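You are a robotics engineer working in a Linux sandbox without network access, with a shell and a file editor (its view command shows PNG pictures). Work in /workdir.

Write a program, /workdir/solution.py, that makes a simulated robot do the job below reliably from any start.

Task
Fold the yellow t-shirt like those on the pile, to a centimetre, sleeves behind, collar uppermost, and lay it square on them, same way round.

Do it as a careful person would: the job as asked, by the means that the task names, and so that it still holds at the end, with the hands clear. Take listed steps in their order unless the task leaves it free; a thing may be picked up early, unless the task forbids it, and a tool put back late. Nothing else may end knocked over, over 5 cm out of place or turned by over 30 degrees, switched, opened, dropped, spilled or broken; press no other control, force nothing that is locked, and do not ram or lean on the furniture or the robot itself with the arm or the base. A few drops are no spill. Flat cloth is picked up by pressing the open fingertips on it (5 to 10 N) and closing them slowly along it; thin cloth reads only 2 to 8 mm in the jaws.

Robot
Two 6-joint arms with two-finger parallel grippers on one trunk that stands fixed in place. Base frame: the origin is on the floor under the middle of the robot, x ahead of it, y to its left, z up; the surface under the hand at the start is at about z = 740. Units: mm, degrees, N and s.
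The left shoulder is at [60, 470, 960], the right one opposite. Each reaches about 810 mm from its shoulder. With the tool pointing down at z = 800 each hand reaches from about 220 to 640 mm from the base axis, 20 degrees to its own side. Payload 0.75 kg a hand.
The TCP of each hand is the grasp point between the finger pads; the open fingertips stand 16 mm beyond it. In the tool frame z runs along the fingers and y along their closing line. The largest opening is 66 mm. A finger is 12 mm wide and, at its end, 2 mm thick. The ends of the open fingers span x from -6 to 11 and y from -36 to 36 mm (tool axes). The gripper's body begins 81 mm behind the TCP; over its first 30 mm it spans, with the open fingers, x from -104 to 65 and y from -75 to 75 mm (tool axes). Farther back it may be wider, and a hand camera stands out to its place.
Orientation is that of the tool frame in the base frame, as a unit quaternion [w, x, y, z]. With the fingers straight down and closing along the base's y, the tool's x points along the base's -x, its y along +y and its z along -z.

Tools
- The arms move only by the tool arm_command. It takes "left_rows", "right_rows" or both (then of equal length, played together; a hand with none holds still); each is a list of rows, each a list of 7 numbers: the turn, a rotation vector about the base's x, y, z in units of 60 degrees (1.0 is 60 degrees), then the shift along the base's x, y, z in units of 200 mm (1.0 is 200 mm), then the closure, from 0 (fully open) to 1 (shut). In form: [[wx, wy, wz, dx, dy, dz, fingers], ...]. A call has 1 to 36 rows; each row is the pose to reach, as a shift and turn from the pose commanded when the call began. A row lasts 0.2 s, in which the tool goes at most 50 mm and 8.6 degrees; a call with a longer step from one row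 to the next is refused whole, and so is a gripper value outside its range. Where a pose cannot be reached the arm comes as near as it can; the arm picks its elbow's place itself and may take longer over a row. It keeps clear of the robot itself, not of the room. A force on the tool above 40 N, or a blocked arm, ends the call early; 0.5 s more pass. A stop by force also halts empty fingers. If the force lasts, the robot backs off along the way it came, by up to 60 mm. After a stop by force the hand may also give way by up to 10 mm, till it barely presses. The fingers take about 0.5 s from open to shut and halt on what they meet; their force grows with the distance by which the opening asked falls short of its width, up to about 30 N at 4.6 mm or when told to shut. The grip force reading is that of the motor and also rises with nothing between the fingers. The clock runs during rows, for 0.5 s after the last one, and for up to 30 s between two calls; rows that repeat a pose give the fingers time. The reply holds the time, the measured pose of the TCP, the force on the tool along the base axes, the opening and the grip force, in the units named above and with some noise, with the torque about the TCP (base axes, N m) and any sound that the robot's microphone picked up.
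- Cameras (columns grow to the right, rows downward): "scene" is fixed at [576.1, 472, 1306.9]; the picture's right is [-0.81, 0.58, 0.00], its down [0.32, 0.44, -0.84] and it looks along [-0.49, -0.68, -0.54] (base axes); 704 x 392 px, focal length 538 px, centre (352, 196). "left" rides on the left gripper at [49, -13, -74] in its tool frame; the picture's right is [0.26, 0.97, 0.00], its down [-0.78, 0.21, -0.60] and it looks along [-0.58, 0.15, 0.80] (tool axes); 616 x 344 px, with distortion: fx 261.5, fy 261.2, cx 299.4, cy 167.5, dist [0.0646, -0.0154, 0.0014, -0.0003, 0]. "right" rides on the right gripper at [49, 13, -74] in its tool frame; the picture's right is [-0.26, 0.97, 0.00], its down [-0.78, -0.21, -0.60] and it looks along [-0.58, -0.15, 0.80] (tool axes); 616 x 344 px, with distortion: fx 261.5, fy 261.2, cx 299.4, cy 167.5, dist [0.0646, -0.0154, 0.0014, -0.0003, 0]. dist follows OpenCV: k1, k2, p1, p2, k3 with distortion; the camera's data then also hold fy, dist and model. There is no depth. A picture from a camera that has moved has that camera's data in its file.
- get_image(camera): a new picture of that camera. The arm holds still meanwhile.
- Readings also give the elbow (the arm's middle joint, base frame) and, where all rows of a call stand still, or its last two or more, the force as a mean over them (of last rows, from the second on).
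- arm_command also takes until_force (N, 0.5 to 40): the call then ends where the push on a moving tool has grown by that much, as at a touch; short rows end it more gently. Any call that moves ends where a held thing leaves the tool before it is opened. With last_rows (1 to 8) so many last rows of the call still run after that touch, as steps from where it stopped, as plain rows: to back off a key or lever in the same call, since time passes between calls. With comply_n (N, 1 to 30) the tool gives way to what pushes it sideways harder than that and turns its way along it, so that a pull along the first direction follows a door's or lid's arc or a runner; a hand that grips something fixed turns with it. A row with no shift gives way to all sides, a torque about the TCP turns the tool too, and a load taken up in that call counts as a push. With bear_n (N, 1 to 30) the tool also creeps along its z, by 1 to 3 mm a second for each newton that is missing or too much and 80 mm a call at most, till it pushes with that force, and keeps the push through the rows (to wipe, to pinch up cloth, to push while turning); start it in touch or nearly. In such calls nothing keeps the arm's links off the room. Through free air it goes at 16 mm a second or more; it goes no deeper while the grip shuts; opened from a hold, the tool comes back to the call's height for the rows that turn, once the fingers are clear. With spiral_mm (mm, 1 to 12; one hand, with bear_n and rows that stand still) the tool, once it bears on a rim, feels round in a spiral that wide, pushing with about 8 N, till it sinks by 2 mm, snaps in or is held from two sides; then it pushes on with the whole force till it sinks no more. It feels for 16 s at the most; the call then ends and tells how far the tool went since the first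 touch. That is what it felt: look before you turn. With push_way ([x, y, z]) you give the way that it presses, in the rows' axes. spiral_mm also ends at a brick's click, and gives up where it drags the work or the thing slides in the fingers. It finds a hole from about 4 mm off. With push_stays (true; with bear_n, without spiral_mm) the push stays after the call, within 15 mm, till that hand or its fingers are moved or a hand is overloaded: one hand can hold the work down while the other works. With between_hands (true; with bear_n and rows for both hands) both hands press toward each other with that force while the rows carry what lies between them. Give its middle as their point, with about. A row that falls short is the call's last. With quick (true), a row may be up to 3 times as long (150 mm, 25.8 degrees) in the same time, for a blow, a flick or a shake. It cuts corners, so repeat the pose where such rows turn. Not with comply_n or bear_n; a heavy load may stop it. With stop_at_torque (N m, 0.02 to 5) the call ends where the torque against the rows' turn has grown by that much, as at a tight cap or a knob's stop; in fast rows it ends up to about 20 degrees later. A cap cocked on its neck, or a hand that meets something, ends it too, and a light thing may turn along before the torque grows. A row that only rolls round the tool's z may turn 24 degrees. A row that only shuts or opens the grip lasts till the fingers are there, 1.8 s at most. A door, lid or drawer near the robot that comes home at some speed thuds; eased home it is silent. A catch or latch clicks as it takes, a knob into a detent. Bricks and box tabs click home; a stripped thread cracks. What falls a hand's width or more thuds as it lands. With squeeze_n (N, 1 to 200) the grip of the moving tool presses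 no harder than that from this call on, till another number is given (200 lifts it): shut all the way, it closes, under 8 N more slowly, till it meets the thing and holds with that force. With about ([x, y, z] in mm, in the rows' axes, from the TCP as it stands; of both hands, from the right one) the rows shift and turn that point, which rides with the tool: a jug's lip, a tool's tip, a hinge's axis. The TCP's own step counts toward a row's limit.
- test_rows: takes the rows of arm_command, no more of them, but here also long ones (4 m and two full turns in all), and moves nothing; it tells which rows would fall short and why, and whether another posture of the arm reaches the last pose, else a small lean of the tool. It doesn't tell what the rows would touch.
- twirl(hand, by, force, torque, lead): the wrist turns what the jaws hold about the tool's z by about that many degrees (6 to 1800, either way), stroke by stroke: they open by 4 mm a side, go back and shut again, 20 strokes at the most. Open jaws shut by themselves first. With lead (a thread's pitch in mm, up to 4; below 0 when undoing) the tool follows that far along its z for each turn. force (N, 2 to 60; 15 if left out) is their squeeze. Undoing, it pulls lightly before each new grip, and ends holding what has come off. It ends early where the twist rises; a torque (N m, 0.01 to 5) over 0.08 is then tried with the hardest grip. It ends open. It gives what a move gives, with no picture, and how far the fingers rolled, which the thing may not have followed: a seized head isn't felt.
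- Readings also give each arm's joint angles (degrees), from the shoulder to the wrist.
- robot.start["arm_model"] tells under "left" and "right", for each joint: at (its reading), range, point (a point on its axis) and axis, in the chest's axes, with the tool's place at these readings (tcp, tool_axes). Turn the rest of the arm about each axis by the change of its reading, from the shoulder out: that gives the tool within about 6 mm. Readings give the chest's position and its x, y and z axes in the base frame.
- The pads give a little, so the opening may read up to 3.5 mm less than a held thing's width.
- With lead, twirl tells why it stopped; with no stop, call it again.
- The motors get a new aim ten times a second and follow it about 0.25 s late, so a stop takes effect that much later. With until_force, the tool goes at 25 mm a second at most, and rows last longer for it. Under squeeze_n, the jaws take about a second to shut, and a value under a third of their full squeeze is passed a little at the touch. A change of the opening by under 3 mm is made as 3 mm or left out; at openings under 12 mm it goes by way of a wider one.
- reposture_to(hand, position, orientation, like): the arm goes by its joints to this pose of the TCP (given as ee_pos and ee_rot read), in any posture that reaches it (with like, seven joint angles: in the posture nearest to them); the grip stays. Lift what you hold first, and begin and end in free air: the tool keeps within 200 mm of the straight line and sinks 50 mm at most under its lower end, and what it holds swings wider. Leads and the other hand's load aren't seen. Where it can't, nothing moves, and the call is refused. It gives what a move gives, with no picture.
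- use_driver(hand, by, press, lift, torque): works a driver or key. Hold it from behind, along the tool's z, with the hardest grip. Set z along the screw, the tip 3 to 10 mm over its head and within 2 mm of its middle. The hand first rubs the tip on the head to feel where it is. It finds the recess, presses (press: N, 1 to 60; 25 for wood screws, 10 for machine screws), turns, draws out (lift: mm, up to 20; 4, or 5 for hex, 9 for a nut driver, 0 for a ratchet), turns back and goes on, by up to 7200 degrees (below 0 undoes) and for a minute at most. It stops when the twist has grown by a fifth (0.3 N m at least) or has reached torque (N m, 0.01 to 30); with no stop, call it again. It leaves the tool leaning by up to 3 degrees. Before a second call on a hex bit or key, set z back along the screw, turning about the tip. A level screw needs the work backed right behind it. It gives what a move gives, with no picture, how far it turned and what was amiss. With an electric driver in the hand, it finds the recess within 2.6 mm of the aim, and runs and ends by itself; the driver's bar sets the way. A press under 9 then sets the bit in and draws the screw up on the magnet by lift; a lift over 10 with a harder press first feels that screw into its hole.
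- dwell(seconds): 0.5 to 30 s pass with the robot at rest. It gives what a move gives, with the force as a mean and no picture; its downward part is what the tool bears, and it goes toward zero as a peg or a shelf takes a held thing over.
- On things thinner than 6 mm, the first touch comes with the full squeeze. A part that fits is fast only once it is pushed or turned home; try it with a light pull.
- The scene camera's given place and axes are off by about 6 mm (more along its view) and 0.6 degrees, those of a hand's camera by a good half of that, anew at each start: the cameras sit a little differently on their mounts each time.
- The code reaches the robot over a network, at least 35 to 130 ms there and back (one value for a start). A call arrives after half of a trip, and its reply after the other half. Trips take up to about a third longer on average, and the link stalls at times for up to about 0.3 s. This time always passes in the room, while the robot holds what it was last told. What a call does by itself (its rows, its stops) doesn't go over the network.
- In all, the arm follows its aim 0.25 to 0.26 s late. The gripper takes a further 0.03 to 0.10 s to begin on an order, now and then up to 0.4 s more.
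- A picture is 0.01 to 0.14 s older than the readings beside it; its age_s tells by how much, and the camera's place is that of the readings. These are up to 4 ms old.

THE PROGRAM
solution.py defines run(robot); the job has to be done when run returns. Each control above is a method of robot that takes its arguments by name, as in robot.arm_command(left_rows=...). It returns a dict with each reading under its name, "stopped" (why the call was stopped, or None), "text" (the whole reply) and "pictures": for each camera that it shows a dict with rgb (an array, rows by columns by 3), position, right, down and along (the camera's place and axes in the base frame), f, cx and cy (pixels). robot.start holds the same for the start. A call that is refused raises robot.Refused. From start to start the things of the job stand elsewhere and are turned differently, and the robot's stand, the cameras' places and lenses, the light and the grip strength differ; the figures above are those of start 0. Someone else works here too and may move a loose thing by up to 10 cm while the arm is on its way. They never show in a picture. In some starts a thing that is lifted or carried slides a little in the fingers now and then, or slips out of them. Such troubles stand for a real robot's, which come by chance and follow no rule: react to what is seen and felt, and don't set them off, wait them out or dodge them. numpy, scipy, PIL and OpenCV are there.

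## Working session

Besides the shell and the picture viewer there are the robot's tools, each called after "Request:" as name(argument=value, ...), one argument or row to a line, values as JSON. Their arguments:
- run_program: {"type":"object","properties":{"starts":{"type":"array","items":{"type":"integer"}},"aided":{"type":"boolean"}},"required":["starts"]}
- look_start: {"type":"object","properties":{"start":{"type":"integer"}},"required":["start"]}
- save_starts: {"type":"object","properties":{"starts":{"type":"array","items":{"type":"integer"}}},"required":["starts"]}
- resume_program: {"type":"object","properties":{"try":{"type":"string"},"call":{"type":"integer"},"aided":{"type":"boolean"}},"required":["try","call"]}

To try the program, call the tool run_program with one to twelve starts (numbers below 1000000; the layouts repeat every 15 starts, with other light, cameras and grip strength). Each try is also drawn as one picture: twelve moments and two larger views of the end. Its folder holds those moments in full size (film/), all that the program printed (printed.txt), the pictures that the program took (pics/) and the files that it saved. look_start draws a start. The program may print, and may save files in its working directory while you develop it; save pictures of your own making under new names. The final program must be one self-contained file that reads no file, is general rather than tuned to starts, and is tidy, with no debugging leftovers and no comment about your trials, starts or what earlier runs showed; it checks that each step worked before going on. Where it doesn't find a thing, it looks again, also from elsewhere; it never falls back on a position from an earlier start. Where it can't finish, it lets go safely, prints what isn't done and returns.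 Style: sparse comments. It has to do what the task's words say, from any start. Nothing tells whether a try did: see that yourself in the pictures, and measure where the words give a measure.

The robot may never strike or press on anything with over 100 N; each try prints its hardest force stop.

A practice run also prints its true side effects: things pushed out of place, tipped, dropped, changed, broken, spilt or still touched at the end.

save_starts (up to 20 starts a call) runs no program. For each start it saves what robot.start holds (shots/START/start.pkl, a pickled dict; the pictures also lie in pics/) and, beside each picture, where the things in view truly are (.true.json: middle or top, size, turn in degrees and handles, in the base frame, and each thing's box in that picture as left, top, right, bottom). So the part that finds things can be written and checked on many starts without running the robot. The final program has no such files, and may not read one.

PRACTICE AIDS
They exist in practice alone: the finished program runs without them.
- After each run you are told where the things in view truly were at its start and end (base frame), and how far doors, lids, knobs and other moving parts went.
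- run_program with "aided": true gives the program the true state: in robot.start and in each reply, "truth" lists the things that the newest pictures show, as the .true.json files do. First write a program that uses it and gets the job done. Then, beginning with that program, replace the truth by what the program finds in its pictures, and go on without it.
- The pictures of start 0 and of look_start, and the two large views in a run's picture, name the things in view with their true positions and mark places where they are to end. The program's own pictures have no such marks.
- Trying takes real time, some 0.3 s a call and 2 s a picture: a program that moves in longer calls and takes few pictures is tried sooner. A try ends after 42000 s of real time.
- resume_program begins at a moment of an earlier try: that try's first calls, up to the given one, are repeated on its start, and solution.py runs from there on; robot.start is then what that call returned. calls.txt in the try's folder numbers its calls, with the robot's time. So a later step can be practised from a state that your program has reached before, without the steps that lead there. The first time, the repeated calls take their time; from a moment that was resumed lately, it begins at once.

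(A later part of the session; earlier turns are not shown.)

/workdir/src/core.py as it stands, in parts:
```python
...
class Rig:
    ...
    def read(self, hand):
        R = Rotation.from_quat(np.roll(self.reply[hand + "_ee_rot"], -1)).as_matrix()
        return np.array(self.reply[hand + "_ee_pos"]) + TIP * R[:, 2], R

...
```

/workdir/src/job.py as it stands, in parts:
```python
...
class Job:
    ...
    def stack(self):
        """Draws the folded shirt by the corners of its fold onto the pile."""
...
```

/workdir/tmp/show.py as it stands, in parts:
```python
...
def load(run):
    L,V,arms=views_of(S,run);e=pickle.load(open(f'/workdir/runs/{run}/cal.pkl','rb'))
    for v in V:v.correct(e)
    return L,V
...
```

```bash
cd /workdir; cat src/shape.py src/see.py
```

```text
class Colours:
    """What the pixels of a view show, judged against the bare table's colour."""

    def __init__(self, view):
        rgb = blur(view.rgb, 0.6) + 4
        light = rgb.mean(-1)
        bare = (light > 0.7 * np.percentile(light, 90)) & (np.ptp(np.log(rgb), axis=-1) < 0.45)
        rgb /= np.percentile(rgb[bare] if bare.any() else rgb.reshape(-1, 3), 60, axis=0)
        r, g, b = np.moveaxis(np.log(rgb), -1, 0)
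        self.yellow, self.red, self.blue = np.maximum(r, g) - b, r - g, b - np.maximum(r, g)
        self.tinted = np.maximum(abs(r - b), abs(2 * g - r - b))
        soft = blur(rgb, 1.0)
        robot = (soft.max(-1) < 0.45) & (np.ptp(soft, axis=-1) < 0.09)
        robot = cv2.morphologyEx(np.uint8(robot), cv2.MORPH_OPEN, np.ones((5, 5)))
        self.clear = cv2.erode(np.float32(1 - robot), np.ones((9, 9)), borderValue=0)


MAP = Grid((130, -640), (830, 640), 2.0)


def carve(views, height, colour):
    """The least that any view shows of a colour at that height over each cell; nan where none sees the cell."""
    points = MAP.points(height)
    least = np.full(MAP.shape, np.nan, np.float32)
    for view in views:
        layers = np.dstack([getattr(view.colours, colour), view.colours.clear])
        value, clear = np.moveaxis(view.warp(layers, points), -1, 0)
        least = np.fmin(least, np.where((clear > 0.99) & (view.steepness(points) > 0.5), value, np.nan))
    return least


def depth_map(mask):
    """How far each cell lies inside the mask; below zero outside."""
    inner, outer = (ndimage.distance_transform_edt(m) - 0.5 for m in (mask, ~mask))
    return np.float32(MAP.step * np.where(mask, inner, -outer))


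class Frame:
    """Axes on the table: the first along angle, the second to its left."""

    def __init__(self, origin, angle):
        self.origin, self.angle = np.array(origin, float), angle
        self.axes = np.array([heading(angle), heading(angle + 90)])

    def __call__(self, local):
        return self.origin + np.asarray(local, float) @ self.axes

    def local(self, xy):
        return (np.asarray(xy, float) - self.origin) @ self.axes.T


class Shape:
    """The largest patch of a colour."""

    def __init__(self, views, height, colour, level):
        signal = carve(views, height, colour)
        self.views, self.seen = views, ~np.isnan(signal)
        nearest = ndimage.distance_transform_edt(~self.seen, return_distances=False, return_indices=True)
        labels, count = ndimage.label(ndimage.binary_opening(signal[tuple(nearest)] > level, iterations=2))
        sizes = np.bincount(labels[self.seen], minlength=count + 1)[1:]
        if not count or sizes.max() * MAP.step ** 2 < 3000:
            raise Trouble(f"no {colour} shirt is in sight")
        self.mask = ndimage.binary_fill_holes(labels == 1 + sizes.argmax())
        self.middle, self.field = MAP.xy[self.mask & self.seen].mean(0), depth_map(self.mask)
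        rim = max(cv2.findContours(np.uint8(self.mask), cv2.RETR_EXTERNAL, cv2.CHAIN_APPROX_NONE)[0], key=len)
        self.rim = MAP.place(rim[:, 0, ::-1])
        self.in_view = np.mean(self.seen[rim[:, 0, 1], rim[:, 0, 0]])

    def depth(self, xy):
        """How far inside the outline the points lie."""
        return MAP.sample(self.field, xy, -99)

    def edge(self, frame, across, way):
        """How far the outline reaches along a direction of the frame, on lines at the given offsets across it."""
        steps, way = np.arange(-450, 450, 0.5), np.array(way, float)
        lines = np.multiply.outer(across, np.abs(way[::-1]))[..., None, :] + steps[:, None] * way
        inside = self.depth(frame(lines)) > 0
        if not inside.any(-1).all():
            raise Trouble("the shirt doesn't lie where it should")
        return steps[-1 - np.argmax(inside[..., ::-1], -1)]

    def fit(self, points, frame):
        """The frame near the given one that puts points on the outline, and their mean distance from it."""
        def gaps(p):
            return self.depth(Frame(p[:2], p[2])(points))
        best = optimize.least_squares(gaps, [*frame.origin, frame.angle], loss="soft_l1", f_scale=3,
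                                      x_scale=[1, 1, 0.3])
        return Frame(best.x[:2], wrap(best.x[2])), np.abs(best.fun).mean()

    def print_area(self):
        """How much of the red print on the chest shows."""
        return np.sum((carve(self.views, 10, "red") > 0.75) & self.mask) * MAP.step ** 2


def trace(corners, step=8.0):
    """Points along a polyline and along its mirror image."""
    corners = np.array(corners, float)
    half = np.vstack([np.linspace(a, b, max(2, int(np.linalg.norm(b - a) / step)))
                      for a, b in zip(corners, corners[1:])])
    return np.vstack([half, half * [1, -1]])


# Outlines of this kind of shirt: flat from the collar on, its body from the hem, and folded about its middle.
LENGTH = 385.0
FLAT = np.vstack([trace([(12, 0), (10, 25), (0, 47), (40, 115)]), trace([(190, 143), (370, 144)]),
                  trace([(384, 120), (384, 0)])])
BODY = np.vstack([trace([(-130, 144), (-15, 144)]), trace([(0, 130), (0, 0)])])
FOLDED = trace([(90, 0), (92, 30), (94, 47), (79, 73), (62, 86), (10, 85), (-70, 80), (-89, 69), (-95, 0)])


def find_shirt(views, height=4.0):
    return Shape(views, height, "yellow", 0.6)


def find_pile(views):
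    return Shape(views, 45, "blue", 0.15)


def cuffs(shirt):
    """For each hand a spot on the end of cloth that sticks out on its side, and the heading of the edge there."""
    rim = shirt.rim
    spans = np.abs(rim[:, None, 1] - rim[:, 1])
    if spans.max() < 300:
        spans = np.linalg.norm(rim[:, None] - rim, axis=-1)
    ends = sorted(rim[list(np.unravel_index(spans.argmax(), spans.shape))], key=lambda end: -end[1])
    found = {}
    for hand, end in zip(HANDS, ends):
        out = SIDE[hand] * unit(ends[0] - ends[1])
        ring = rim[np.abs(np.linalg.norm(rim - end, axis=1) - 34) < 3]
        along = unit(ring[np.argmax(ring @ out)] - end)
        found[hand] = end + 25 * along - 12 * unit(out - (out @ along) * along), bearing(along)
    return found


class Grid:
    """A map of a level plane, seen from above: rows run along x, columns along y."""

    def __init__(self, low, high, step):
        self.low, self.step = np.array(low, float), step
        self.xy = np.stack(np.meshgrid(*(np.arange(a, b, step) for a, b in zip(low, high)), indexing="ij"), -1)
        self.shape = self.xy.shape[:2]

    def points(self, height):
        return np.dstack([self.xy, np.full(self.shape, TABLE + height)])

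    def place(self, cells):
        return self.low + self.step * np.asarray(cells, float)

    def cells(self, xy):
        return (np.asarray(xy, float) - self.low) / self.step

    def sample(self, image, xy, outside=0.0):
        cells = np.moveaxis(self.cells(xy), -1, 0)
        values = ndimage.map_coordinates(image, cells.reshape(2, -1), output=float, order=1, cval=outside)
        return values.reshape(cells.shape[1:])

    def draw(self, polygon):
        image = np.zeros(self.shape, np.uint8)
        cv2.fillPoly(image, [np.round(16 * self.cells(polygon)[:, ::-1]).astype(np.int32)], 1, shift=4)
        return image > 0


class View:
    """One picture. Its camera's pose is the given one, corrected by basis @ errors."""

    ERRORS = {"left": slice(0, 12), "right": slice(12, 24), "scene": slice(24, 30)}
    SPREAD = np.array(([2.5] * 6 + [0.3] * 3 + [2.0] * 3) * 2 + [0.5] * 3 + [5.0] * 3)

    def __init__(self, camera, picture, arm=None, hand_pose=None):
        self.camera, self.rgb = camera, picture["rgb"]
        self.focal = np.array([picture["f"], picture.get("fy", picture["f"])])
        self.centre = np.array([picture["cx"], picture["cy"]])
        self.dist = np.array(picture.get("dist", np.zeros(5)), float)
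        self.given = np.stack([picture[k] for k in ("right", "down", "along")], 1), np.array(picture["position"])
        block = np.eye(6)
        if arm:
            axes, points, _ = arm.chain(*hand_pose)
            joints = np.vstack([axes.T, np.radians(np.cross(axes, self.given[1] - points)).T])
            block = np.hstack([joints, np.kron(np.eye(2), hand_pose[1])])
        self.basis = np.zeros((6, len(self.SPREAD)))
        self.basis[:, self.ERRORS[camera]] = block
        self.R, self.eye = self.given

    def colours(self):
        return Colours(self)

    def correct(self, errors):
        change = self.basis @ errors
        self.R, self.eye = turn(change[:3]) @ self.given[0], self.given[1] + change[3:]
        return self

    def project(self, points):
        local = ((points - self.eye) @ self.R).astype(np.float32)
        x, y = np.moveaxis(local[..., :2] / np.maximum(local[..., 2:], 1e-3), -1, 0)
        r2 = np.minimum(x * x + y * y, 3)
        k1, k2, p1, p2, k3 = self.dist
        scale = 1 + r2 * (k1 + r2 * (k2 + r2 * k3))
        u = x * scale + 2 * p1 * x * y + p2 * (r2 + 2 * x * x)
        v = y * scale + 2 * p2 * x * y + p1 * (r2 + 2 * y * y)
        return np.where(r2[..., None] < 3, np.stack([u, v], -1) * self.focal + self.centre, -99).astype(np.float32)

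    def warp(self, image, points):
        return cv2.remap(image, self.project(points), None, cv2.INTER_LINEAR)

    def steepness(self, points):
        return unit(self.eye - points)[..., 2]

    def grain(self, grid):
        """The bare table's grain laid out on grid, and where it is seen."""
        rgb = cv2.GaussianBlur(self.rgb.astype(np.float32), (0, 0), 0.7) + 3
        warmth, light = np.log(rgb[..., 0] / rgb[..., 2]), rgb.mean(-1)
        bright = light > 0.55 * np.percentile(light, 85)
        usual = np.median(warmth[bright & (np.abs(warmth) < 0.5)])
        bare = cv2.erode(np.float32(bright & (warmth > usual - 0.15) & (warmth < usual + 0.45)), np.ones((7, 7)))
        points = grid.points(0)
        signal, bare = np.moveaxis(self.warp(np.dstack([warmth - 0.5 * np.log(light), bare]), points), -1, 0)
        seen = np.float32((bare > 0.99) & (self.steepness(points) > 0.43))
        fine, coarse = (blur(signal * seen, s) / (blur(seen, s) + 1e-6) for s in (0.8, 4))
        return np.clip(fine - coarse, -0.08, 0.08) * seen, seen


def blur(image, sigma):
    return cv2.GaussianBlur(np.asarray(image, np.float32), (0, 0), sigma)


def match_grain(first, second, reach, least, half=20):
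    """Cells of the first map and the cells of the second that show the same patch of table."""
    (a, seen_a), (b, seen_b) = first, second
    cover = np.minimum(*(cv2.blur(seen, (2 * half, 2 * half)) for seen in (seen_a, seen_b)))
    b = np.pad(b, reach)
    found = []
    for i, j in half * (1 + np.argwhere(cover[half:-half:half, half:-half:half] > 0.75)):
        score = cv2.matchTemplate(b[i - half:i + half + 2 * reach, j - half:j + half + 2 * reach],
                                  a[i - half:i + half, j - half:j + half], cv2.TM_CCORR_NORMED)
        p, q = np.unravel_index(score.argmax(), score.shape)
        if score[p, q] > least and 0 < min(p, q) and max(p, q) < 2 * reach:
            nudge = [(s[0] - s[2]) / (2 * (s[0] + s[2]) - 4 * s[1] - 1e-9)
                     for s in (score[p - 1:p + 2, q], score[p, q - 1:q + 2])]
            found.append([[i, j], [i + p - reach + nudge[0], j + q - reach + nudge[1]]])
    return np.reshape(found, (-1, 2, 2)) - 0.5


def calibrate(views, errors):
    """Joint and camera errors that make all views agree on the table's grain, and how many patches agree."""
    grid = Grid((180, -640), (820, 640), 2.0)
    basis = np.array([v.basis for v in views])
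    for reach, least in ((24, 0.5), (14, 0.55), (6, 0.6), (3, 0.65)):
        maps = [v.correct(errors).grain(grid) for v in views]
        index, rays = [], []
        for pair in itertools.combinations(range(len(views)), 2):
            for cells in match_grain(maps[pair[0]], maps[pair[1]], reach, least):
                index.append(pair)
                rays.append([(at(grid.place(c), 0) - views[k].eye) @ views[k].R for k, c in zip(pair, cells)])
        if len(index) < 20:
            return errors, 0
        index, rays = np.array(index), np.array(rays)
        for step in range(20):
            for v in views:
                v.correct(errors)
            eyes = np.array([v.eye for v in views])[index]
            sight = np.einsum("nkij,nkj->nki", np.array([v.R for v in views])[index], rays)
            sight *= (TABLE - eyes[..., 2:]) / sight[..., 2:]
            # The grain runs along y, so a match tells less in that direction.
            weights = np.array([1.0, 0.5])
            gap = np.diff((eyes + sight)[..., :2], axis=1)[:, 0] * weights
            moves = np.concatenate([np.radians(np.cross(np.eye(3), sight[:, :, None])),
                                    np.broadcast_to(np.eye(3), (*index.shape, 3, 3))], 2)
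            moves = (moves - moves[..., 2:] * (sight / sight[..., 2:])[:, :, None])[..., :2] * weights
            slope = np.diff(np.einsum("nkmi,nkmp->nkip", moves, basis[index]), axis=1)[:, 0]
            trust = 0.3 / (1 + (gap ** 2).sum(1) / max(1.0, reach * 0.8 ** step) ** 2)
            normal = np.einsum("n,nip,niq->pq", trust, slope, slope, optimize=True) + np.diag(View.SPREAD ** -2)
            pull = np.einsum("n,nip,ni->p", trust, slope, gap) + errors / View.SPREAD ** 2
            errors = errors - np.linalg.solve(normal, pull)
    for v in views:
        v.correct(errors)
    agreed = index[np.linalg.norm(gap, axis=1) < 2]
    return errors, min(sum(views[k].camera == hand for k in agreed.ravel()) for hand in HANDS)
```

```bash
cd /workdir; ls runs | tail -14; ls runs/019_start82 runs/019_start82/film; cat tmp/show.py; cat tmp/pl.py; grep -v '^\[' runs/019_start82/notes.txt | cut -c1-260
```

```text
018_start73
018_start74
019_start75
019_start76
019_start77
019_start78
019_start79
019_start81
019_start82
019_start84
019_start85
019_start87
019_start88
019_start99
runs/019_start82:
cal.pkl
calls.txt
film
film.png
log.pkl
notes.txt
pics
printed.txt
solution.py

runs/019_start82/film:
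00_0s.png
01_10s.png
02_50s.png
03_65s.png
04_81s.png
05_97s.png
06_112s.png
07_136s.png
08_154s.png
09_172s.png
10_208s.png
11_224s.png
import sys,re;sys.path.insert(0,'/workdir/dev')
from off import *
S=module(('core','see','shape'))
def load(run):
    L,V,arms=views_of(S,run);e=pickle.load(open(f'/workdir/runs/{run}/cal.pkl','rb'))
    for v in V:v.correct(e)
    return L,V
def marks(run):
    """(tag, last call number, line) for the notes that follow a survey"""
    out=[];n=0
    for l in open(f'/workdir/runs/{run}/notes.txt'):
        m=re.match(r'\[(\d+)\] t=',l)
        if m:n=int(m.group(1))
        elif re.match(r'hem |widths|packet|STACK|flat|cuffs',l):
            t=l.split()[0]
            if out and out[-1][1]==n:
                if t in('STACK','flat'):out[-1]=(t,n,l)
            else:out.append((t,n,l))
    return out
if __name__=='__main__':
    # show.py cols res tags run...   tags: comma list, with [i] selection e.g. hem,flat,widths-1,packet0,STACK
    ims=[];cols=int(sys.argv[1]);res=float(sys.argv[2])
    for run in sys.argv[4:]:
        L,V=load(run);M=marks(run)
        for spec in sys.argv[3].split(','):
            tag,i=re.match(r'([A-Za-z]+)(-?\d*)',spec).groups();sel=[m for m in M if m[0]==tag]
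            if i:sel=sel[int(i):][:1] or [None]
            for m in sel:
                if m is None:ims.append(np.zeros((9,9,3),np.uint8));continue
                t,n,l=m;W=[v for v in V if n-3<=v.n<=n+2 and v.camera!='scene'];h=8
                g={'widths':((230,-150),(680,150)),'packet':((430,-150),(710,150))}.get(t,((220,-250),(700,250)));g=g2=S.Grid(*g,res);tr=W[-1].truth
                if t=='packet':h=22
                if t=='STACK':
                    v=[float(x) for x in re.findall(r'-?\d+\.?\d*',l)];F=S.Frame(v[4:6],v[6]);h=80
                    g=S.Grid((-140,-150),(140,150),res);g2=S.Grid((-140,-150),(140,150),res);g2.xy=F(g.xy);tr=None
                im,px=annotate(mosaic(S,W,g2,h),g,tr,f'{run[9:]} {n}')
                if t=='STACK':cv2.rectangle(im,px([99.5,90]),px([-99.5,-90]),(255,0,0))
                ims.append(im)
    sheet(ims,cols,'/workdir/tmp/a.png')
import sys,re
for k in sys.argv[2:]:
    print('==',k);last=''
    for l in open(f'/workdir/runs/{sys.argv[1]}_start{k}/notes.txt'):
        l=l.rstrip()
        if l.startswith('['):last=l
        if l.startswith('push'):
            v=re.findall(r"'(\w)\w+'|(-?\d+\.?\d*(?:e-?\d+)?)",l.replace('np.complex128','').replace('np.float64',''));print('push',*[a or round(float(b)) for a,b in v],end=' ')
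        elif l.startswith('pile seen'):print('| seen',re.sub(r'\s+',' ',l[10:]),end='')
        elif l.startswith('   pile'):print(l[7:].replace(' ',''))
        elif re.match('TRANSFER|STACK',l):print(l[:14])
        elif 'STOPPED' in l:print('\n  ',last[:110],l[22:70],re.findall(r'\((?:hand on|arm|finger)[^)]*\)',l))
        elif '!!' in l and 'reach' not in l:print('  ',last[:6],l[5:90])
{'cgap': (40, 62), 'cturn': (0, 25), 'du': -18, 'fold': 82, 'hwide': -6}
cal 653
home [ 449.15242629 -284.71075835] 27.400797000587318
place -60
push ['right' np.complex128(466.3287270944259-174.43394895415295j)
 np.complex128(475.5329697845023-192.19012862496544j)
 np.float64(295.1607081257361)
 np.complex128(449.78679983984324-300.83014912562817j)
 np.float64(22.92061925088493)]
pile seen [ 450. -298.] 23 1.2 1.0
   pile [(446, -292, 24), (443, -286, 25), (441, -286, 23)]
push ['right' np.complex128(456.0709211158801-198.39232558616672j)
 np.complex128(483.74214434097223-320.291068012933j)
 np.float64(283.6128353585044)
 np.complex128(446.68461084433864-414.07440798675566j)
 np.float64(4.436170872511699)]
pile seen [ 466. -417.] -6 1.3 1.0
   pile [(462, -411, -5), (463, -408, -4), (461, -406, -5)]
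cuffs [(array([317.,  12.]), -135), (array([ 416., -143.]), 22)]
   truth {'corners': [[541, 88, 742], [283, 144, 749], [272, -270, 755], [537, -203, 742]], 'top_z': 774, 'own_corners': [[541, 88, 742], [537, -203, 742], [284, -269, 743], [312, 130, 745]], 'lies_open': 0.68, 'neck': [380, -75, 746]}
hem [549. -64.] -1.0 1.0 0.0
hem [549. -64.] -1.0 1.0 0.0
   truth {'corners': [[657, 86, 742], [396, 145, 748], [386, -263, 754], [655, -197, 747]], 'top_z': 773, 'own_corners': [[654, 83, 750], [655, -197, 747], [399, -264, 743], [426, 135, 745]], 'lies_open': 0.7, 'neck': [500, -70, 746]}
hem [668. -58.] -0.4 1.6 0.0
hem [668. -58.] -0.4 1.6 0.0
   truth {'corners': [[634, -187, 746], [623, 95, 742], [334, 163, 748], [335, -258, 758]], 'top_z': 772, 'own_corners': [[621, 92, 751], [634, -187, 746], [351, -269, 744], [337, 150, 749]], 'lies_open': 0.81, 'neck': [400, -69, 756]}
hem [641. -49.] 2.4 1.5 0.0
   truth {'corners': [[625, 92, 742], [343, 163, 743], [328, -253, 754], [628, -181, 742]], 'top_z': 763, 'own_corners': [[622, 88, 751], [624, -183, 751], [346, -267, 752], [342, 150, 747]], 'lies_open': 0.95, 'neck': [253, -58, 742]}
hem [634. -54.] -0.6 3.2 0.0
flat [252. -59.] 0.7 4.1
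sleeves {'left': (118, np.float64(185.0), 20, 100, np.float64(-21.0)), 'right': (118, np.float64(187.0), 20, 100, np.float64(-23.0))}
   truth {'corners': [[626, -130, 753], [626, 41, 752], [260, 6, 752], [270, -133, 748]], 'top_z': 790, 'own_corners': [[629, 0, 755], [622, -112, 746], [323, -9, 782], [330, -88, 745]], 'lies_open': 0.51, 'neck': [255, -58, 742]}
widths [71.  74.5 74.  77.  82.  85.5] [76.5 81.  79.  78.5 77.5 78. ]
half 38.5 47.5
half 32.5 60.0
   truth {'corners': [[625, -130, 752], [625, 40, 752], [250, 0, 742], [273, -132, 745]], 'top_z': 785, 'own_corners': [[628, -1, 755], [621, -112, 746], [329, -5, 778], [331, -85, 745]], 'lies_open': 0.49, 'neck': [258, -50, 742]}
half 34.5 44.5
half 34.5 48.0
   STOPPED stopped in row 5 (left hand): the force on the tool passed its limit at 40 N (the readings are from after the stop) (hand on the other arm); the commanded pose is now the measured one
push ['right' np.complex128(478.2916559719257-508.82469866102326j)
 np.complex128(491.2929990406377-384.50267696571115j)
 np.float64(92.20249440332974)
 np.complex128(453.3045964466286-299.4652103961464j)
 np.float64(10.37516313108582)]
pile seen [ 454. -297.] 18 1.4 1.0
   pile [(449, -290, 18), (452, -289, 17), (451, -290, 16)]
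```

View /workdir/start0/pics/000_scene.png

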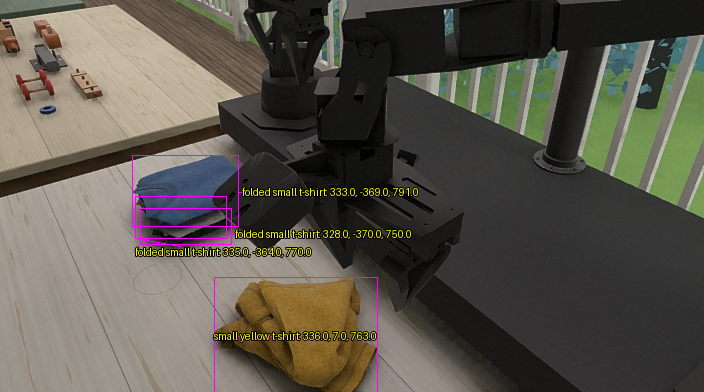

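```bash
cd /workdir; python tmp/show.py 4 0.8 widths-1,packet0,STACK-1 019_start75 019_start77 019_start88 019_start84; grep -h "STACK" runs/019_*/notes.txt; cat shots/0/pics/000_scene.true.json 2>/dev/null | python -c "import json,sys; d=json.load(sys.stdin); print(json.dumps(d)[:2500])"
```

```text
STACK [7. 2.] 157 177 [ 352. -211.] 27.8
STACK [ 7. -3.] 166 168 [ 361. -172.] 38.4
STACK [6. 1.] 161 180 [ 371. -197.] 35.2
STACK [ 15. -12.] 158 184 [ 355. -181.] 34.0
STACK [5. 1.] 171 158 [ 334. -149.] 4.1
STACK [ 9. -1.] 170 192 [ 359. -206.] 34.5
STACK [ 11. -10.] 170 185 [ 361. -163.] 20.2
STACK [4. 0.] 176 184 [ 353. -188.] 35.9
{"time_s": 0.0, "things": [{"name": "small yellow t-shirt", "centre": [336.0, 7.0, 763.0], "corners": [[432.0, -36.0, 742.0], [337.0, 128.0, 745.0], [217.0, -31.0, 754.0], [354.0, -105.0, 763.0]], "top_z": 800.0, "own_corners": [[245.0, 19.0, 742.0], [291.0, -60.0, 755.0], [357.0, -94.0, 751.0], [338.0, 115.0, 741.0]], "lies_open": 0.24, "neck": [425.0, -61.0, 754.0], "box": [214, 277, 377, 392]}, {"name": "folded small t-shirt", "centre": [333.0, -369.0, 791.0], "size": [180.0, 199.0, 20.0], "yaw": -93.0, "tilt": 0, "foot_top_z": [781.0, 801.0], "box": [132, 155, 238, 226]}, {"name": "folded small t-shirt", "centre": [335.0, -364.0, 770.0], "size": [180.0, 199.0, 20.0], "yaw": -92.0, "tilt": 0, "foot_top_z": [758.0, 783.0], "box": [135, 196, 226, 238]}, {"name": "folded small t-shirt", "centre": [328.0, -370.0, 750.0], "size": [180.0, 199.0, 20.0], "yaw": -94.0, "tilt": 0, "foot_top_z": [737.0, 762.0], "box": [140, 208, 231, 244]}]}
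```

View /workdir/tmp/a.png

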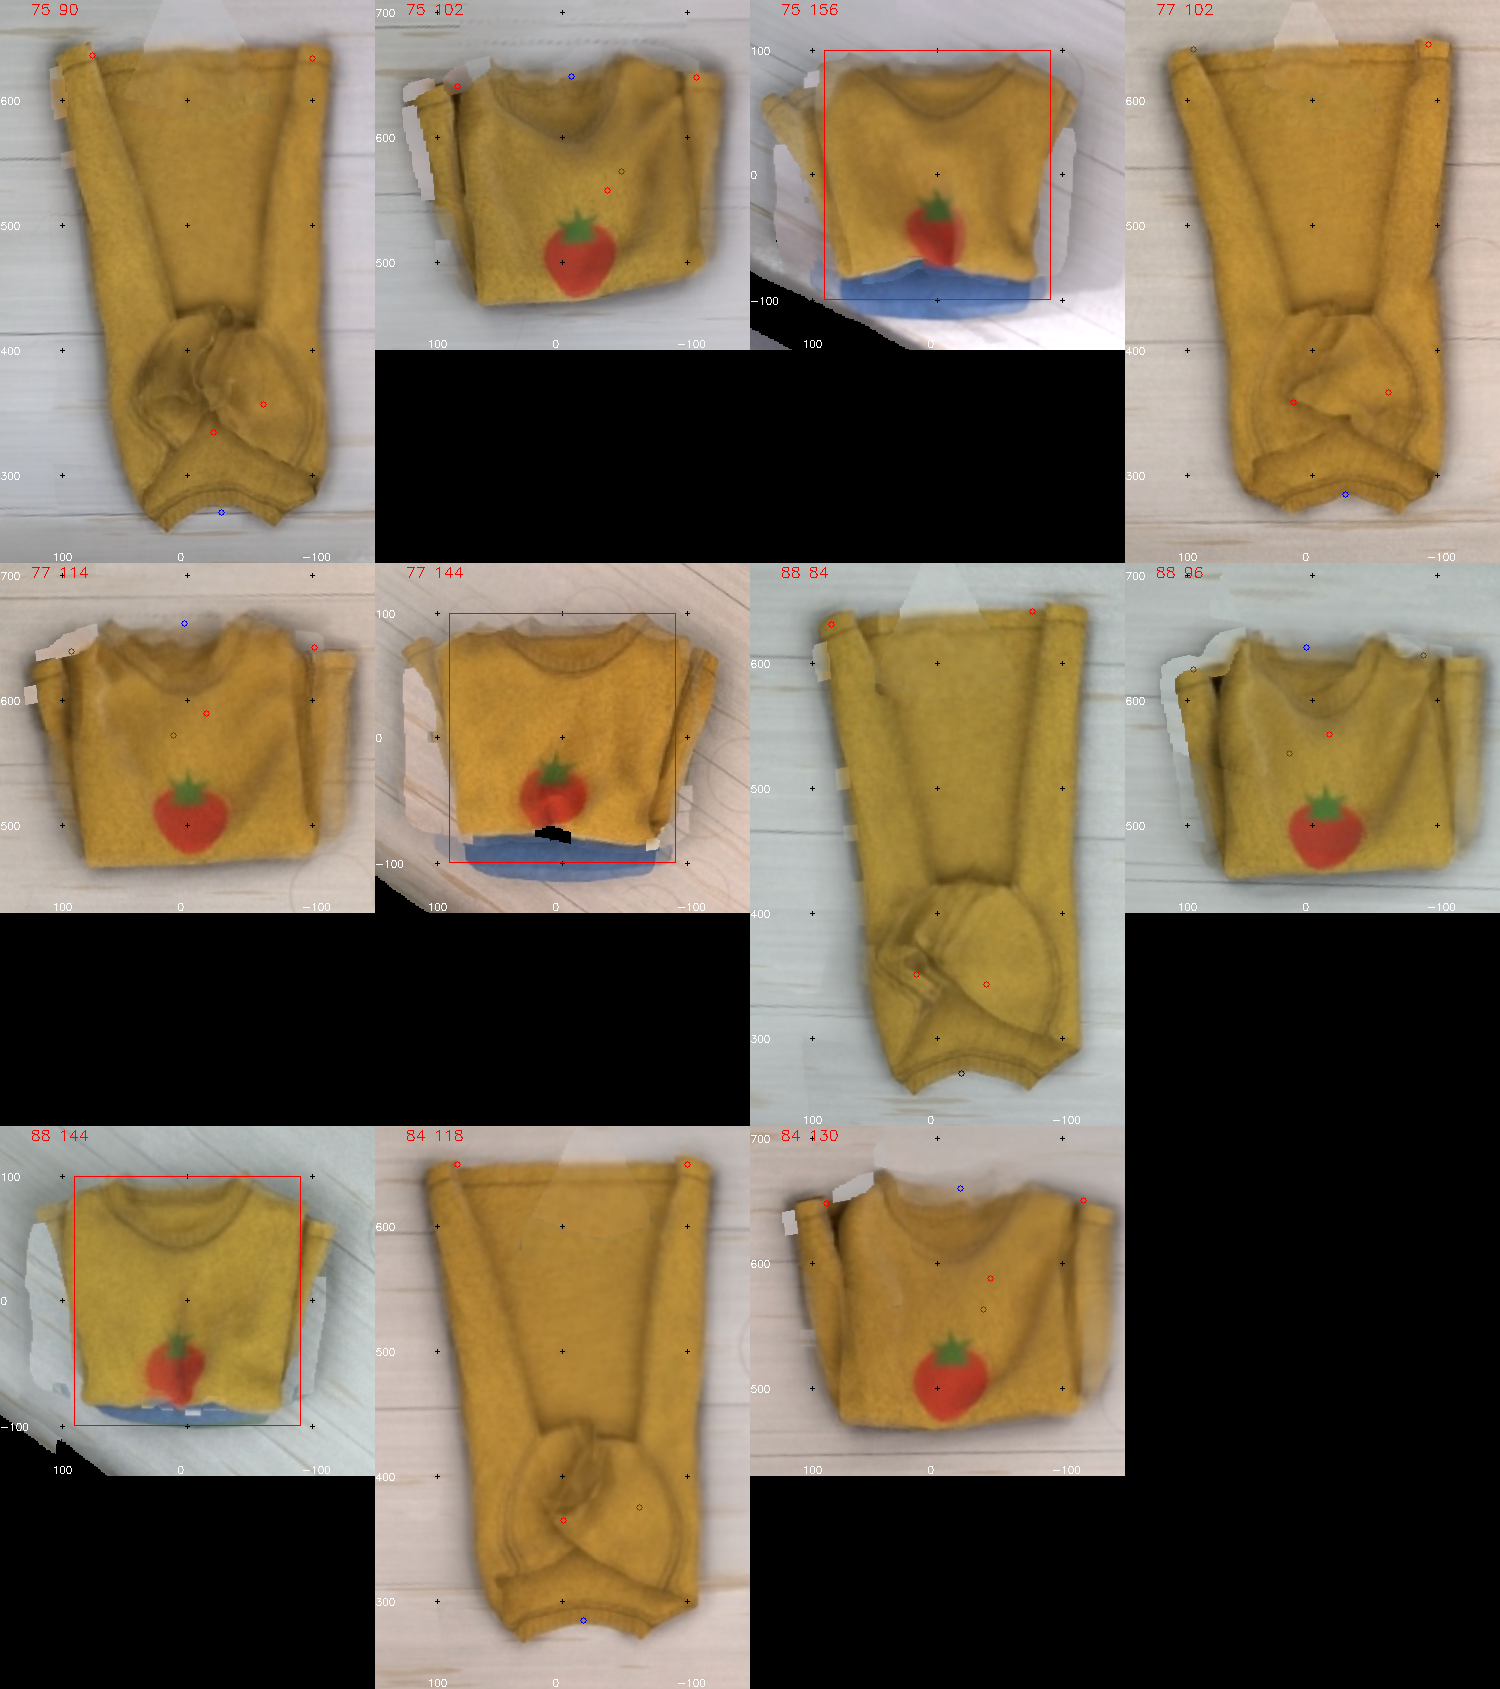

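```bash
cd /workdir; cat > tmp/pp.py <<'EOF'
import re,sys,glob,numpy as np
rows=[]
for f in sorted(glob.glob(f'/workdir/runs/{sys.argv[1]}_*/notes.txt')):
    T=open(f).read()
    T=re.sub(r'\n np\.',' np.',T)
    cur=None;plan=None;stacked=False
    for l in T.split('\n'):
        if l.startswith('home'):
            v=[float(x) for x in re.findall(r'-?\d+\.?\d*',l)];cur=(complex(v[0],v[1]),v[2])
        if l.startswith('STACK'): stacked=True
        if l.startswith('push') and 'None' not in l:
            c=[complex(x) for x in re.findall(r'complex128\(([^)]*)\)',l)];a=[float(x) for x in re.findall(r'float64\(([^)]*)\)',l)]
            plan=(c,a,'left' if 'left' in l else 'right')
        if l.startswith('pile seen'):
            v=[float(x) for x in re.findall(r'-?\d+\.?\d*',l)];new=(complex(v[0],v[1]),v[2])
            if plan and not stacked:
                (s,e,p),(face,ang),h=plan
                sp=np.exp(1j*np.radians(cur[1]))
                touch=(s-cur[0])/sp;stroke=(e-s)/sp
                side=round((face-cur[1]-(ang-cur[1])/2)/90)*90%360
                ss=np.exp(1j*np.radians(side))
                rows.append((f[-12:-10],h[0],side,(touch/ss).imag,np.angle(stroke/ss,deg=True),abs(stroke),((p-cur[0])/sp/ss),ang-cur[1],((new[0]-cur[0])/sp/ss),new[1]-cur[1]))
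            plan=None;cur=new
for r in sorted(rows,key=lambda r:(r[2],r[5])):print('%s %s side%3d off%4.0f sl%4.0f L%4.0f'%r[:6],'pred %4.0f %4.0f %4.0f'%(r[6].real,r[6].imag,r[7]),'seen %4.0f %4.0f %4.0f'%(r[8].real,r[8].imag,r[9]))
EOF
python tmp/pp.py 019; grep -h -A2 "^STACK" runs/019_*/notes.txt | grep -v '^--' | cut -c1-330
```

```text
88 r side 90 off -23 sl  10 L  20 pred   19    5    1 seen   22   -0    9
84 r side 90 off  44 sl -20 L  20 pred   18   -8   -1 seen   14   -3   -5
88 r side 90 off  65 sl  30 L  20 pred    9    0   -6 seen    7   -2   -4
75 r side 90 off  22 sl -40 L  20 pred   17   -7    4 seen   14   -1   -1
79 r side 90 off  23 sl -40 L  20 pred   17   -7    3 seen   10    0   -2
79 r side 90 off  22 sl -40 L  20 pred   16   -7    4 seen   10   -0   -4
76 r side 90 off -44 sl  20 L  32 pred   29   13    1 seen   15    2    7
84 r side 90 off  22 sl -20 L  32 pred   31   -8    2 seen   30   -0   -2
79 r side 90 off  22 sl -20 L  32 pred   31   -9    1 seen   26   -3   -5
85 r side 90 off -44 sl  20 L  32 pred   29   13    1 seen   25   11    4
88 r side 90 off   1 sl  10 L  48 pred   47    2   -4 seen   46   -3    0
81 r side 90 off  21 sl  20 L  48 pred   39   -2  -11 seen   36   -6  -11
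84 r side 90 off  22 sl -30 L  48 pred   43  -15    6 seen   43   -4   -3
77 r side 90 off  -0 sl   0 L  70 pred   70   -0    0 seen   70   -5    2
76 r side 90 off -21 sl  30 L  70 pred   63   20   -9 seen   53   -1   -4
76 r side 90 off -44 sl  20 L  70 pred   63   30    4 seen   55   10   12
79 r side 90 off  21 sl -30 L  70 pred   64  -21    9 seen   58   -3    4
85 r side 90 off   0 sl  30 L  70 pred   57   10  -16 seen   48   -6  -10
78 r side 90 off  -1 sl   0 L  95 pred   95    1    0 seen  100   -1    6
76 r side 90 off -44 sl  -0 L  95 pred   75   28   20 seen   72   17   24
84 r side 90 off  44 sl -20 L  95 pred   85  -41   -5 seen   81  -23  -12
88 r side 90 off -43 sl -10 L  95 pred   67   19   25 seen   60   19   34
79 r side 90 off  -0 sl   0 L  95 pred   95   -0    0 seen   92    6    6
84 r side 90 off  -0 sl -30 L  95 pred   76  -12   23 seen   69   10   18
84 r side 90 off  23 sl -20 L  95 pred   91  -24    5 seen   90   -6   -1
88 r side 90 off -21 sl  -0 L  95 pred   89   17   11 seen   86   10   20
79 r side 90 off  22 sl -30 L  95 pred   86  -26   14 seen   91   -7   -2
85 r side 90 off -44 sl  10 L 125 pred  105   48   18 seen   97   41   29
75 r side 90 off  43 sl -20 L 125 pred  112  -53   -7 seen  109  -51  -15
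77 r side 90 off -44 sl  10 L 125 pred  105   48   18 seen  108   36   32
84 r side 90 off  22 sl -10 L 125 pred  121  -30   -5 seen  121  -16   -9
87 r side 90 off  -1 sl   0 L 125 pred  125    1    0 seen  123    1    4
82 r side 90 off -22 sl   0 L 125 pred  116   25   16 seen  118   24   24
85 r side 90 off -22 sl  10 L 125 pred  121   29    5 seen  122   10   10
81 r side 90 off -43 sl  10 L 125 pred  105   48   18 seen  107   35   31
81 r side 90 off -44 sl  20 L 125 pred  111   54    7 seen  114   51    9
75 r side 90 off   0 sl -20 L 125 pred  111   -7   23 seen  105   18   25
76 r side 90 off -45 sl  20 L 125 pred  111   54    7 seen  120   25   12
78 r side 90 off -45 sl   0 L 125 pred   94   39   29 seen   85   41   40
76 r side 90 off -22 sl  20 L 125 pred  120   32   -7 seen  120   -1   -9
99 r side180 off -21 sl  40 L  20 pred   17    7   -4 seen   22   -1    3
99 r side180 off -66 sl  -0 L  48 pred   35   17   10 seen   33   12    9
76 l side180 off -23 sl  30 L  48 pred   44   13   -6 seen   45    5    5
82 r side270 off  66 sl   0 L  20 pred   15   -7   -4 seen   12   -5   -4
84 l side270 off -65 sl -30 L  20 pred    9    1    6 seen   25 -100   10
75 l side270 off -44 sl -30 L  20 pred   12    0    6 seen   11    1    6
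79 l side270 off -22 sl  10 L  20 pred   19    4    1 seen   17    3    2
81 r side270 off  23 sl  40 L  20 pred   12    3   -7 seen   18   -0   -6
84 l side270 off  66 sl   0 L  32 pred   23  -11   -7 seen   28  -12  -10
76 l side270 off  66 sl  10 L  32 pred   20   -8   -9 seen   23   -9   -9
75 l side270 off -21 sl  -0 L  48 pred   45    8    5 seen   45    5    4
75 r side270 off -22 sl -30 L  48 pred   34   -2   14 seen   30    1   12
85 l side270 off  44 sl -20 L  48 pred   44  -19   -2 seen   44  -12  -14
78 r side270 off -44 sl  20 L  48 pred   43   20    2 seen   45   15    5
88 r side270 off  -0 sl -20 L  70 pred   64   -6   11 seen   73    3    9
76 r side270 off  45 sl  -0 L  70 pred   57  -21  -14 seen   56  -14  -16
76 r side270 off  44 sl -20 L  70 pred   63  -29   -3 seen   61   -6   -8
77 r side270 off -22 sl  10 L  70 pred   68   16    2 seen   76   10    9
84 l side270 off -44 sl -10 L  70 pred   51   15   19 seen   53   16   20
76 r side270 off   0 sl -10 L  95 pred   93   -3    8 seen   88   11   16
82 r side270 off  45 sl -10 L 125 pred  106  -48  -19 seen  116  -32  -29
84 r side270 off   0 sl -10 L 125 pred  121   -3   12 seen  131   12   10
76 r side270 off  43 sl -20 L 125 pred  112  -54   -7 seen  116  -17   -5
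77 r side270 off  21 sl -10 L 125 pred  121  -28   -4 seen  127  -17  -10
81 r side270 off  44 sl -20 L 125 pred  111  -54   -7 seen  119  -36  -16
87 r side270 off  -0 sl  -0 L 125 pred  125   -0    0 seen  133    0   -2
STACK [7. 2.] 157 177 [ 352. -211.] 27.8
   truth {'corners': [[457, -269, 804], [351, -76, 777], [238, -184, 827], [306, -319, 812]], 'top_z': 844, 'own_corners': [[361, -82, 777], [455, -266, 799], [360, -219, 809], [379, -226, 826]], 'lies_open': 0.28, 'neck': [430, -172, 791]}
   pile [(329, -221, 27), (347, -211, 28), (343, -213, 26)]
STACK [ 7. -3.] 166 168 [ 361. -172.] 38.4
   truth {'corners': [[486, -198, 806], [374, -43, 796], [252, -159, 819], [348, -282, 821]], 'top_z': 838, 'own_corners': [[399, -63, 795], [439, -141, 815], [404, -172, 810], [396, -164, 828]], 'lies_open': 0.27, 'neck': [441, -116, 801]}
   pile [(340, -182, 39), (360, -178, 43), (360, -176, 43)]
STACK [6. 1.] 161 180 [ 371. -197.] 35.2
   truth {'corners': [[493, -254, 783], [375, -65, 778], [261, -177, 814], [347, -309, 816]], 'top_z': 839, 'own_corners': [[395, -79, 782], [494, -246, 792], [385, -164, 808], [414, -186, 819]], 'lies_open': 0.3, 'neck': [452, -149, 790]}
   pile [(356, -210, 34), (373, -203, 35), (371, -205, 32)]
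STACK [ 15. -12.] 158 184 [ 355. -181.] 34.0
   truth {'corners': [[491, -228, 785], [354, -53, 782], [261, -181, 814], [363, -305, 816]], 'top_z': 839, 'own_corners': [[380, -65, 796], [450, -197, 807], [404, -198, 806], [334, -169, 810]], 'lies_open': 0.3, 'neck': [458, -157, 792]}
   pile [(334, -188, 35), (353, -186, 33), (348, -189, 31)]
STACK [5. 1.] 171 158 [ 334. -149.] 4.1
   truth {'corners': [[436, -238, 787], [412, -27, 781], [259, -59, 798], [275, -237, 803]], 'top_z': 814, 'own_corners': [[422, -62, 792], [436, -218, 795], [375, -186, 786], [376, -139, 786]], 'lies_open': 0.31, 'neck': [443, -135, 783]}
   pile [(347, -142, 5), (356, -218, 9)]
STACK [ 9. -1.] 170 192 [ 359. -206.] 34.5
   truth {'corners': [[473, -260, 765], [371, -74, 782], [234, -167, 809], [339, -328, 814]], 'top_z': 829, 'own_corners': [[381, -88, 786], [467, -261, 755], [377, -199, 806], [399, -224, 821]], 'lies_open': 0.33, 'neck': [433, -151, 785]}
   pile [(335, -218, 34), (353, -212, 35), (353, -211, 34)]
STACK [ 11. -10.] 170 185 [ 361. -163.] 20.2
   truth {'corners': [[476, -240, 797], [416, -45, 796], [263, -114, 821], [318, -286, 804]], 'top_z': 833, 'own_corners': [[429, -78, 796], [465, -212, 797], [393, -208, 806], [350, -149, 806]], 'lies_open': 0.31, 'neck': [456, -148, 789]}
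   pile [(338, -169, 20), (360, -158, 21), (358, -158, 20)]
STACK [4. 0.] 176 184 [ 353. -188.] 35.9
   truth {'corners': [[473, -233, 808], [350, -45, 797], [239, -165, 812], [329, -291, 809]], 'top_z': 843, 'own_corners': [[374, -64, 810], [465, -215, 815], [362, -144, 806], [389, -163, 819]], 'lies_open': 0.29, 'neck': [425, -114, 806]}
   pile [(354, -178, 37), (354, -185, 37), (352, -188, 34)]
```

```bash
cd /workdir; cat > tmp/fitp.py <<'EOF'
import subprocess,re,numpy as np,sys
from scipy.optimize import least_squares
R=[]
for run in sys.argv[1:]:
  for l in subprocess.run(['python','tmp/pp.py',run],capture_output=True,text=True).stdout.split('\n'):
    v=[float(x) for x in re.findall(r'-?\d+',l)]
    if len(v)==11 and abs(v[9])<90:R.append(v)
R=np.array(R);side,off,sl,L=R[:,1:5].T;seen=R[:,8:11]
def model(p,n=12):
    c,mu,du,k,lag=p
    sp=lambda d:np.exp(1j*np.radians(d))
    # in axes of the pushed side
    cof=du*sp(-side)
    touch=1j*off-np.where(side%180,90,99.5)-cof
    stroke=L*np.cos(np.radians(sl))-lag+1j*k*L*np.sin(np.radians(sl))
    pos=0j*L;ang=0*L
    for _ in range(n):
        v=stroke/n/sp(ang)
        def resp(f):
            tw=np.imag(touch.conj()*f)/c**2
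            return f+1j*tw*touch,tw
        tw=np.imag(touch.conj()*v)/(c*c+abs(touch)**2);f=v-1j*tw*touch
        a=np.clip(np.angle(f),-mu,mu);f=np.exp(1j*a);vc,tw=resp(f);s=v.real/vc.real
        touch=touch+1j*(v.imag-s*vc.imag)
        pos=pos+s*f*sp(ang);ang=ang+np.degrees(s*tw)
    pos=pos+cof*(1-sp(ang))
    return np.stack([pos.real,pos.imag,ang],1)
for x0 in([72,0.4,0,1,0],[60,0.15,0,0.8,2]):
    r=least_squares(lambda p:((model(p)-seen)*[1,1,1.5]).ravel(),x0,loss='soft_l1',f_scale=3)
    print(r.x.round(2),np.sqrt(((model(r.x)-seen)**2).mean(0)).round(1))
print('old',np.sqrt(((R[:,5:8]-seen)**2).mean(0)).round(1))
for x in([66,0.2,0,1,0],[66,0.2,0,1,2],[66,0.25,0,0.8,1]):print(x,np.sqrt(((model(x)-seen)**2).mean(0)).round(1))
EOF
python tmp/fitp.py 019
```

```text
[ 6.31e+01 -1.00e-02 -8.50e-01  1.23e+00 -5.20e-01] [5.1 6.3 4.2]
[ 6.31e+01 -1.00e-02 -8.50e-01  1.23e+00 -5.20e-01] [5.1 6.3 4.2]
old [ 5.3 12.8  6.5]
[66, 0.2, 0, 1, 0] [5.2 8.5 4.3]
[66, 0.2, 0, 1, 2] [5.7 8.3 4.4]
[66, 0.25, 0, 0.8, 1] [6.1 9.5 4.4]
```

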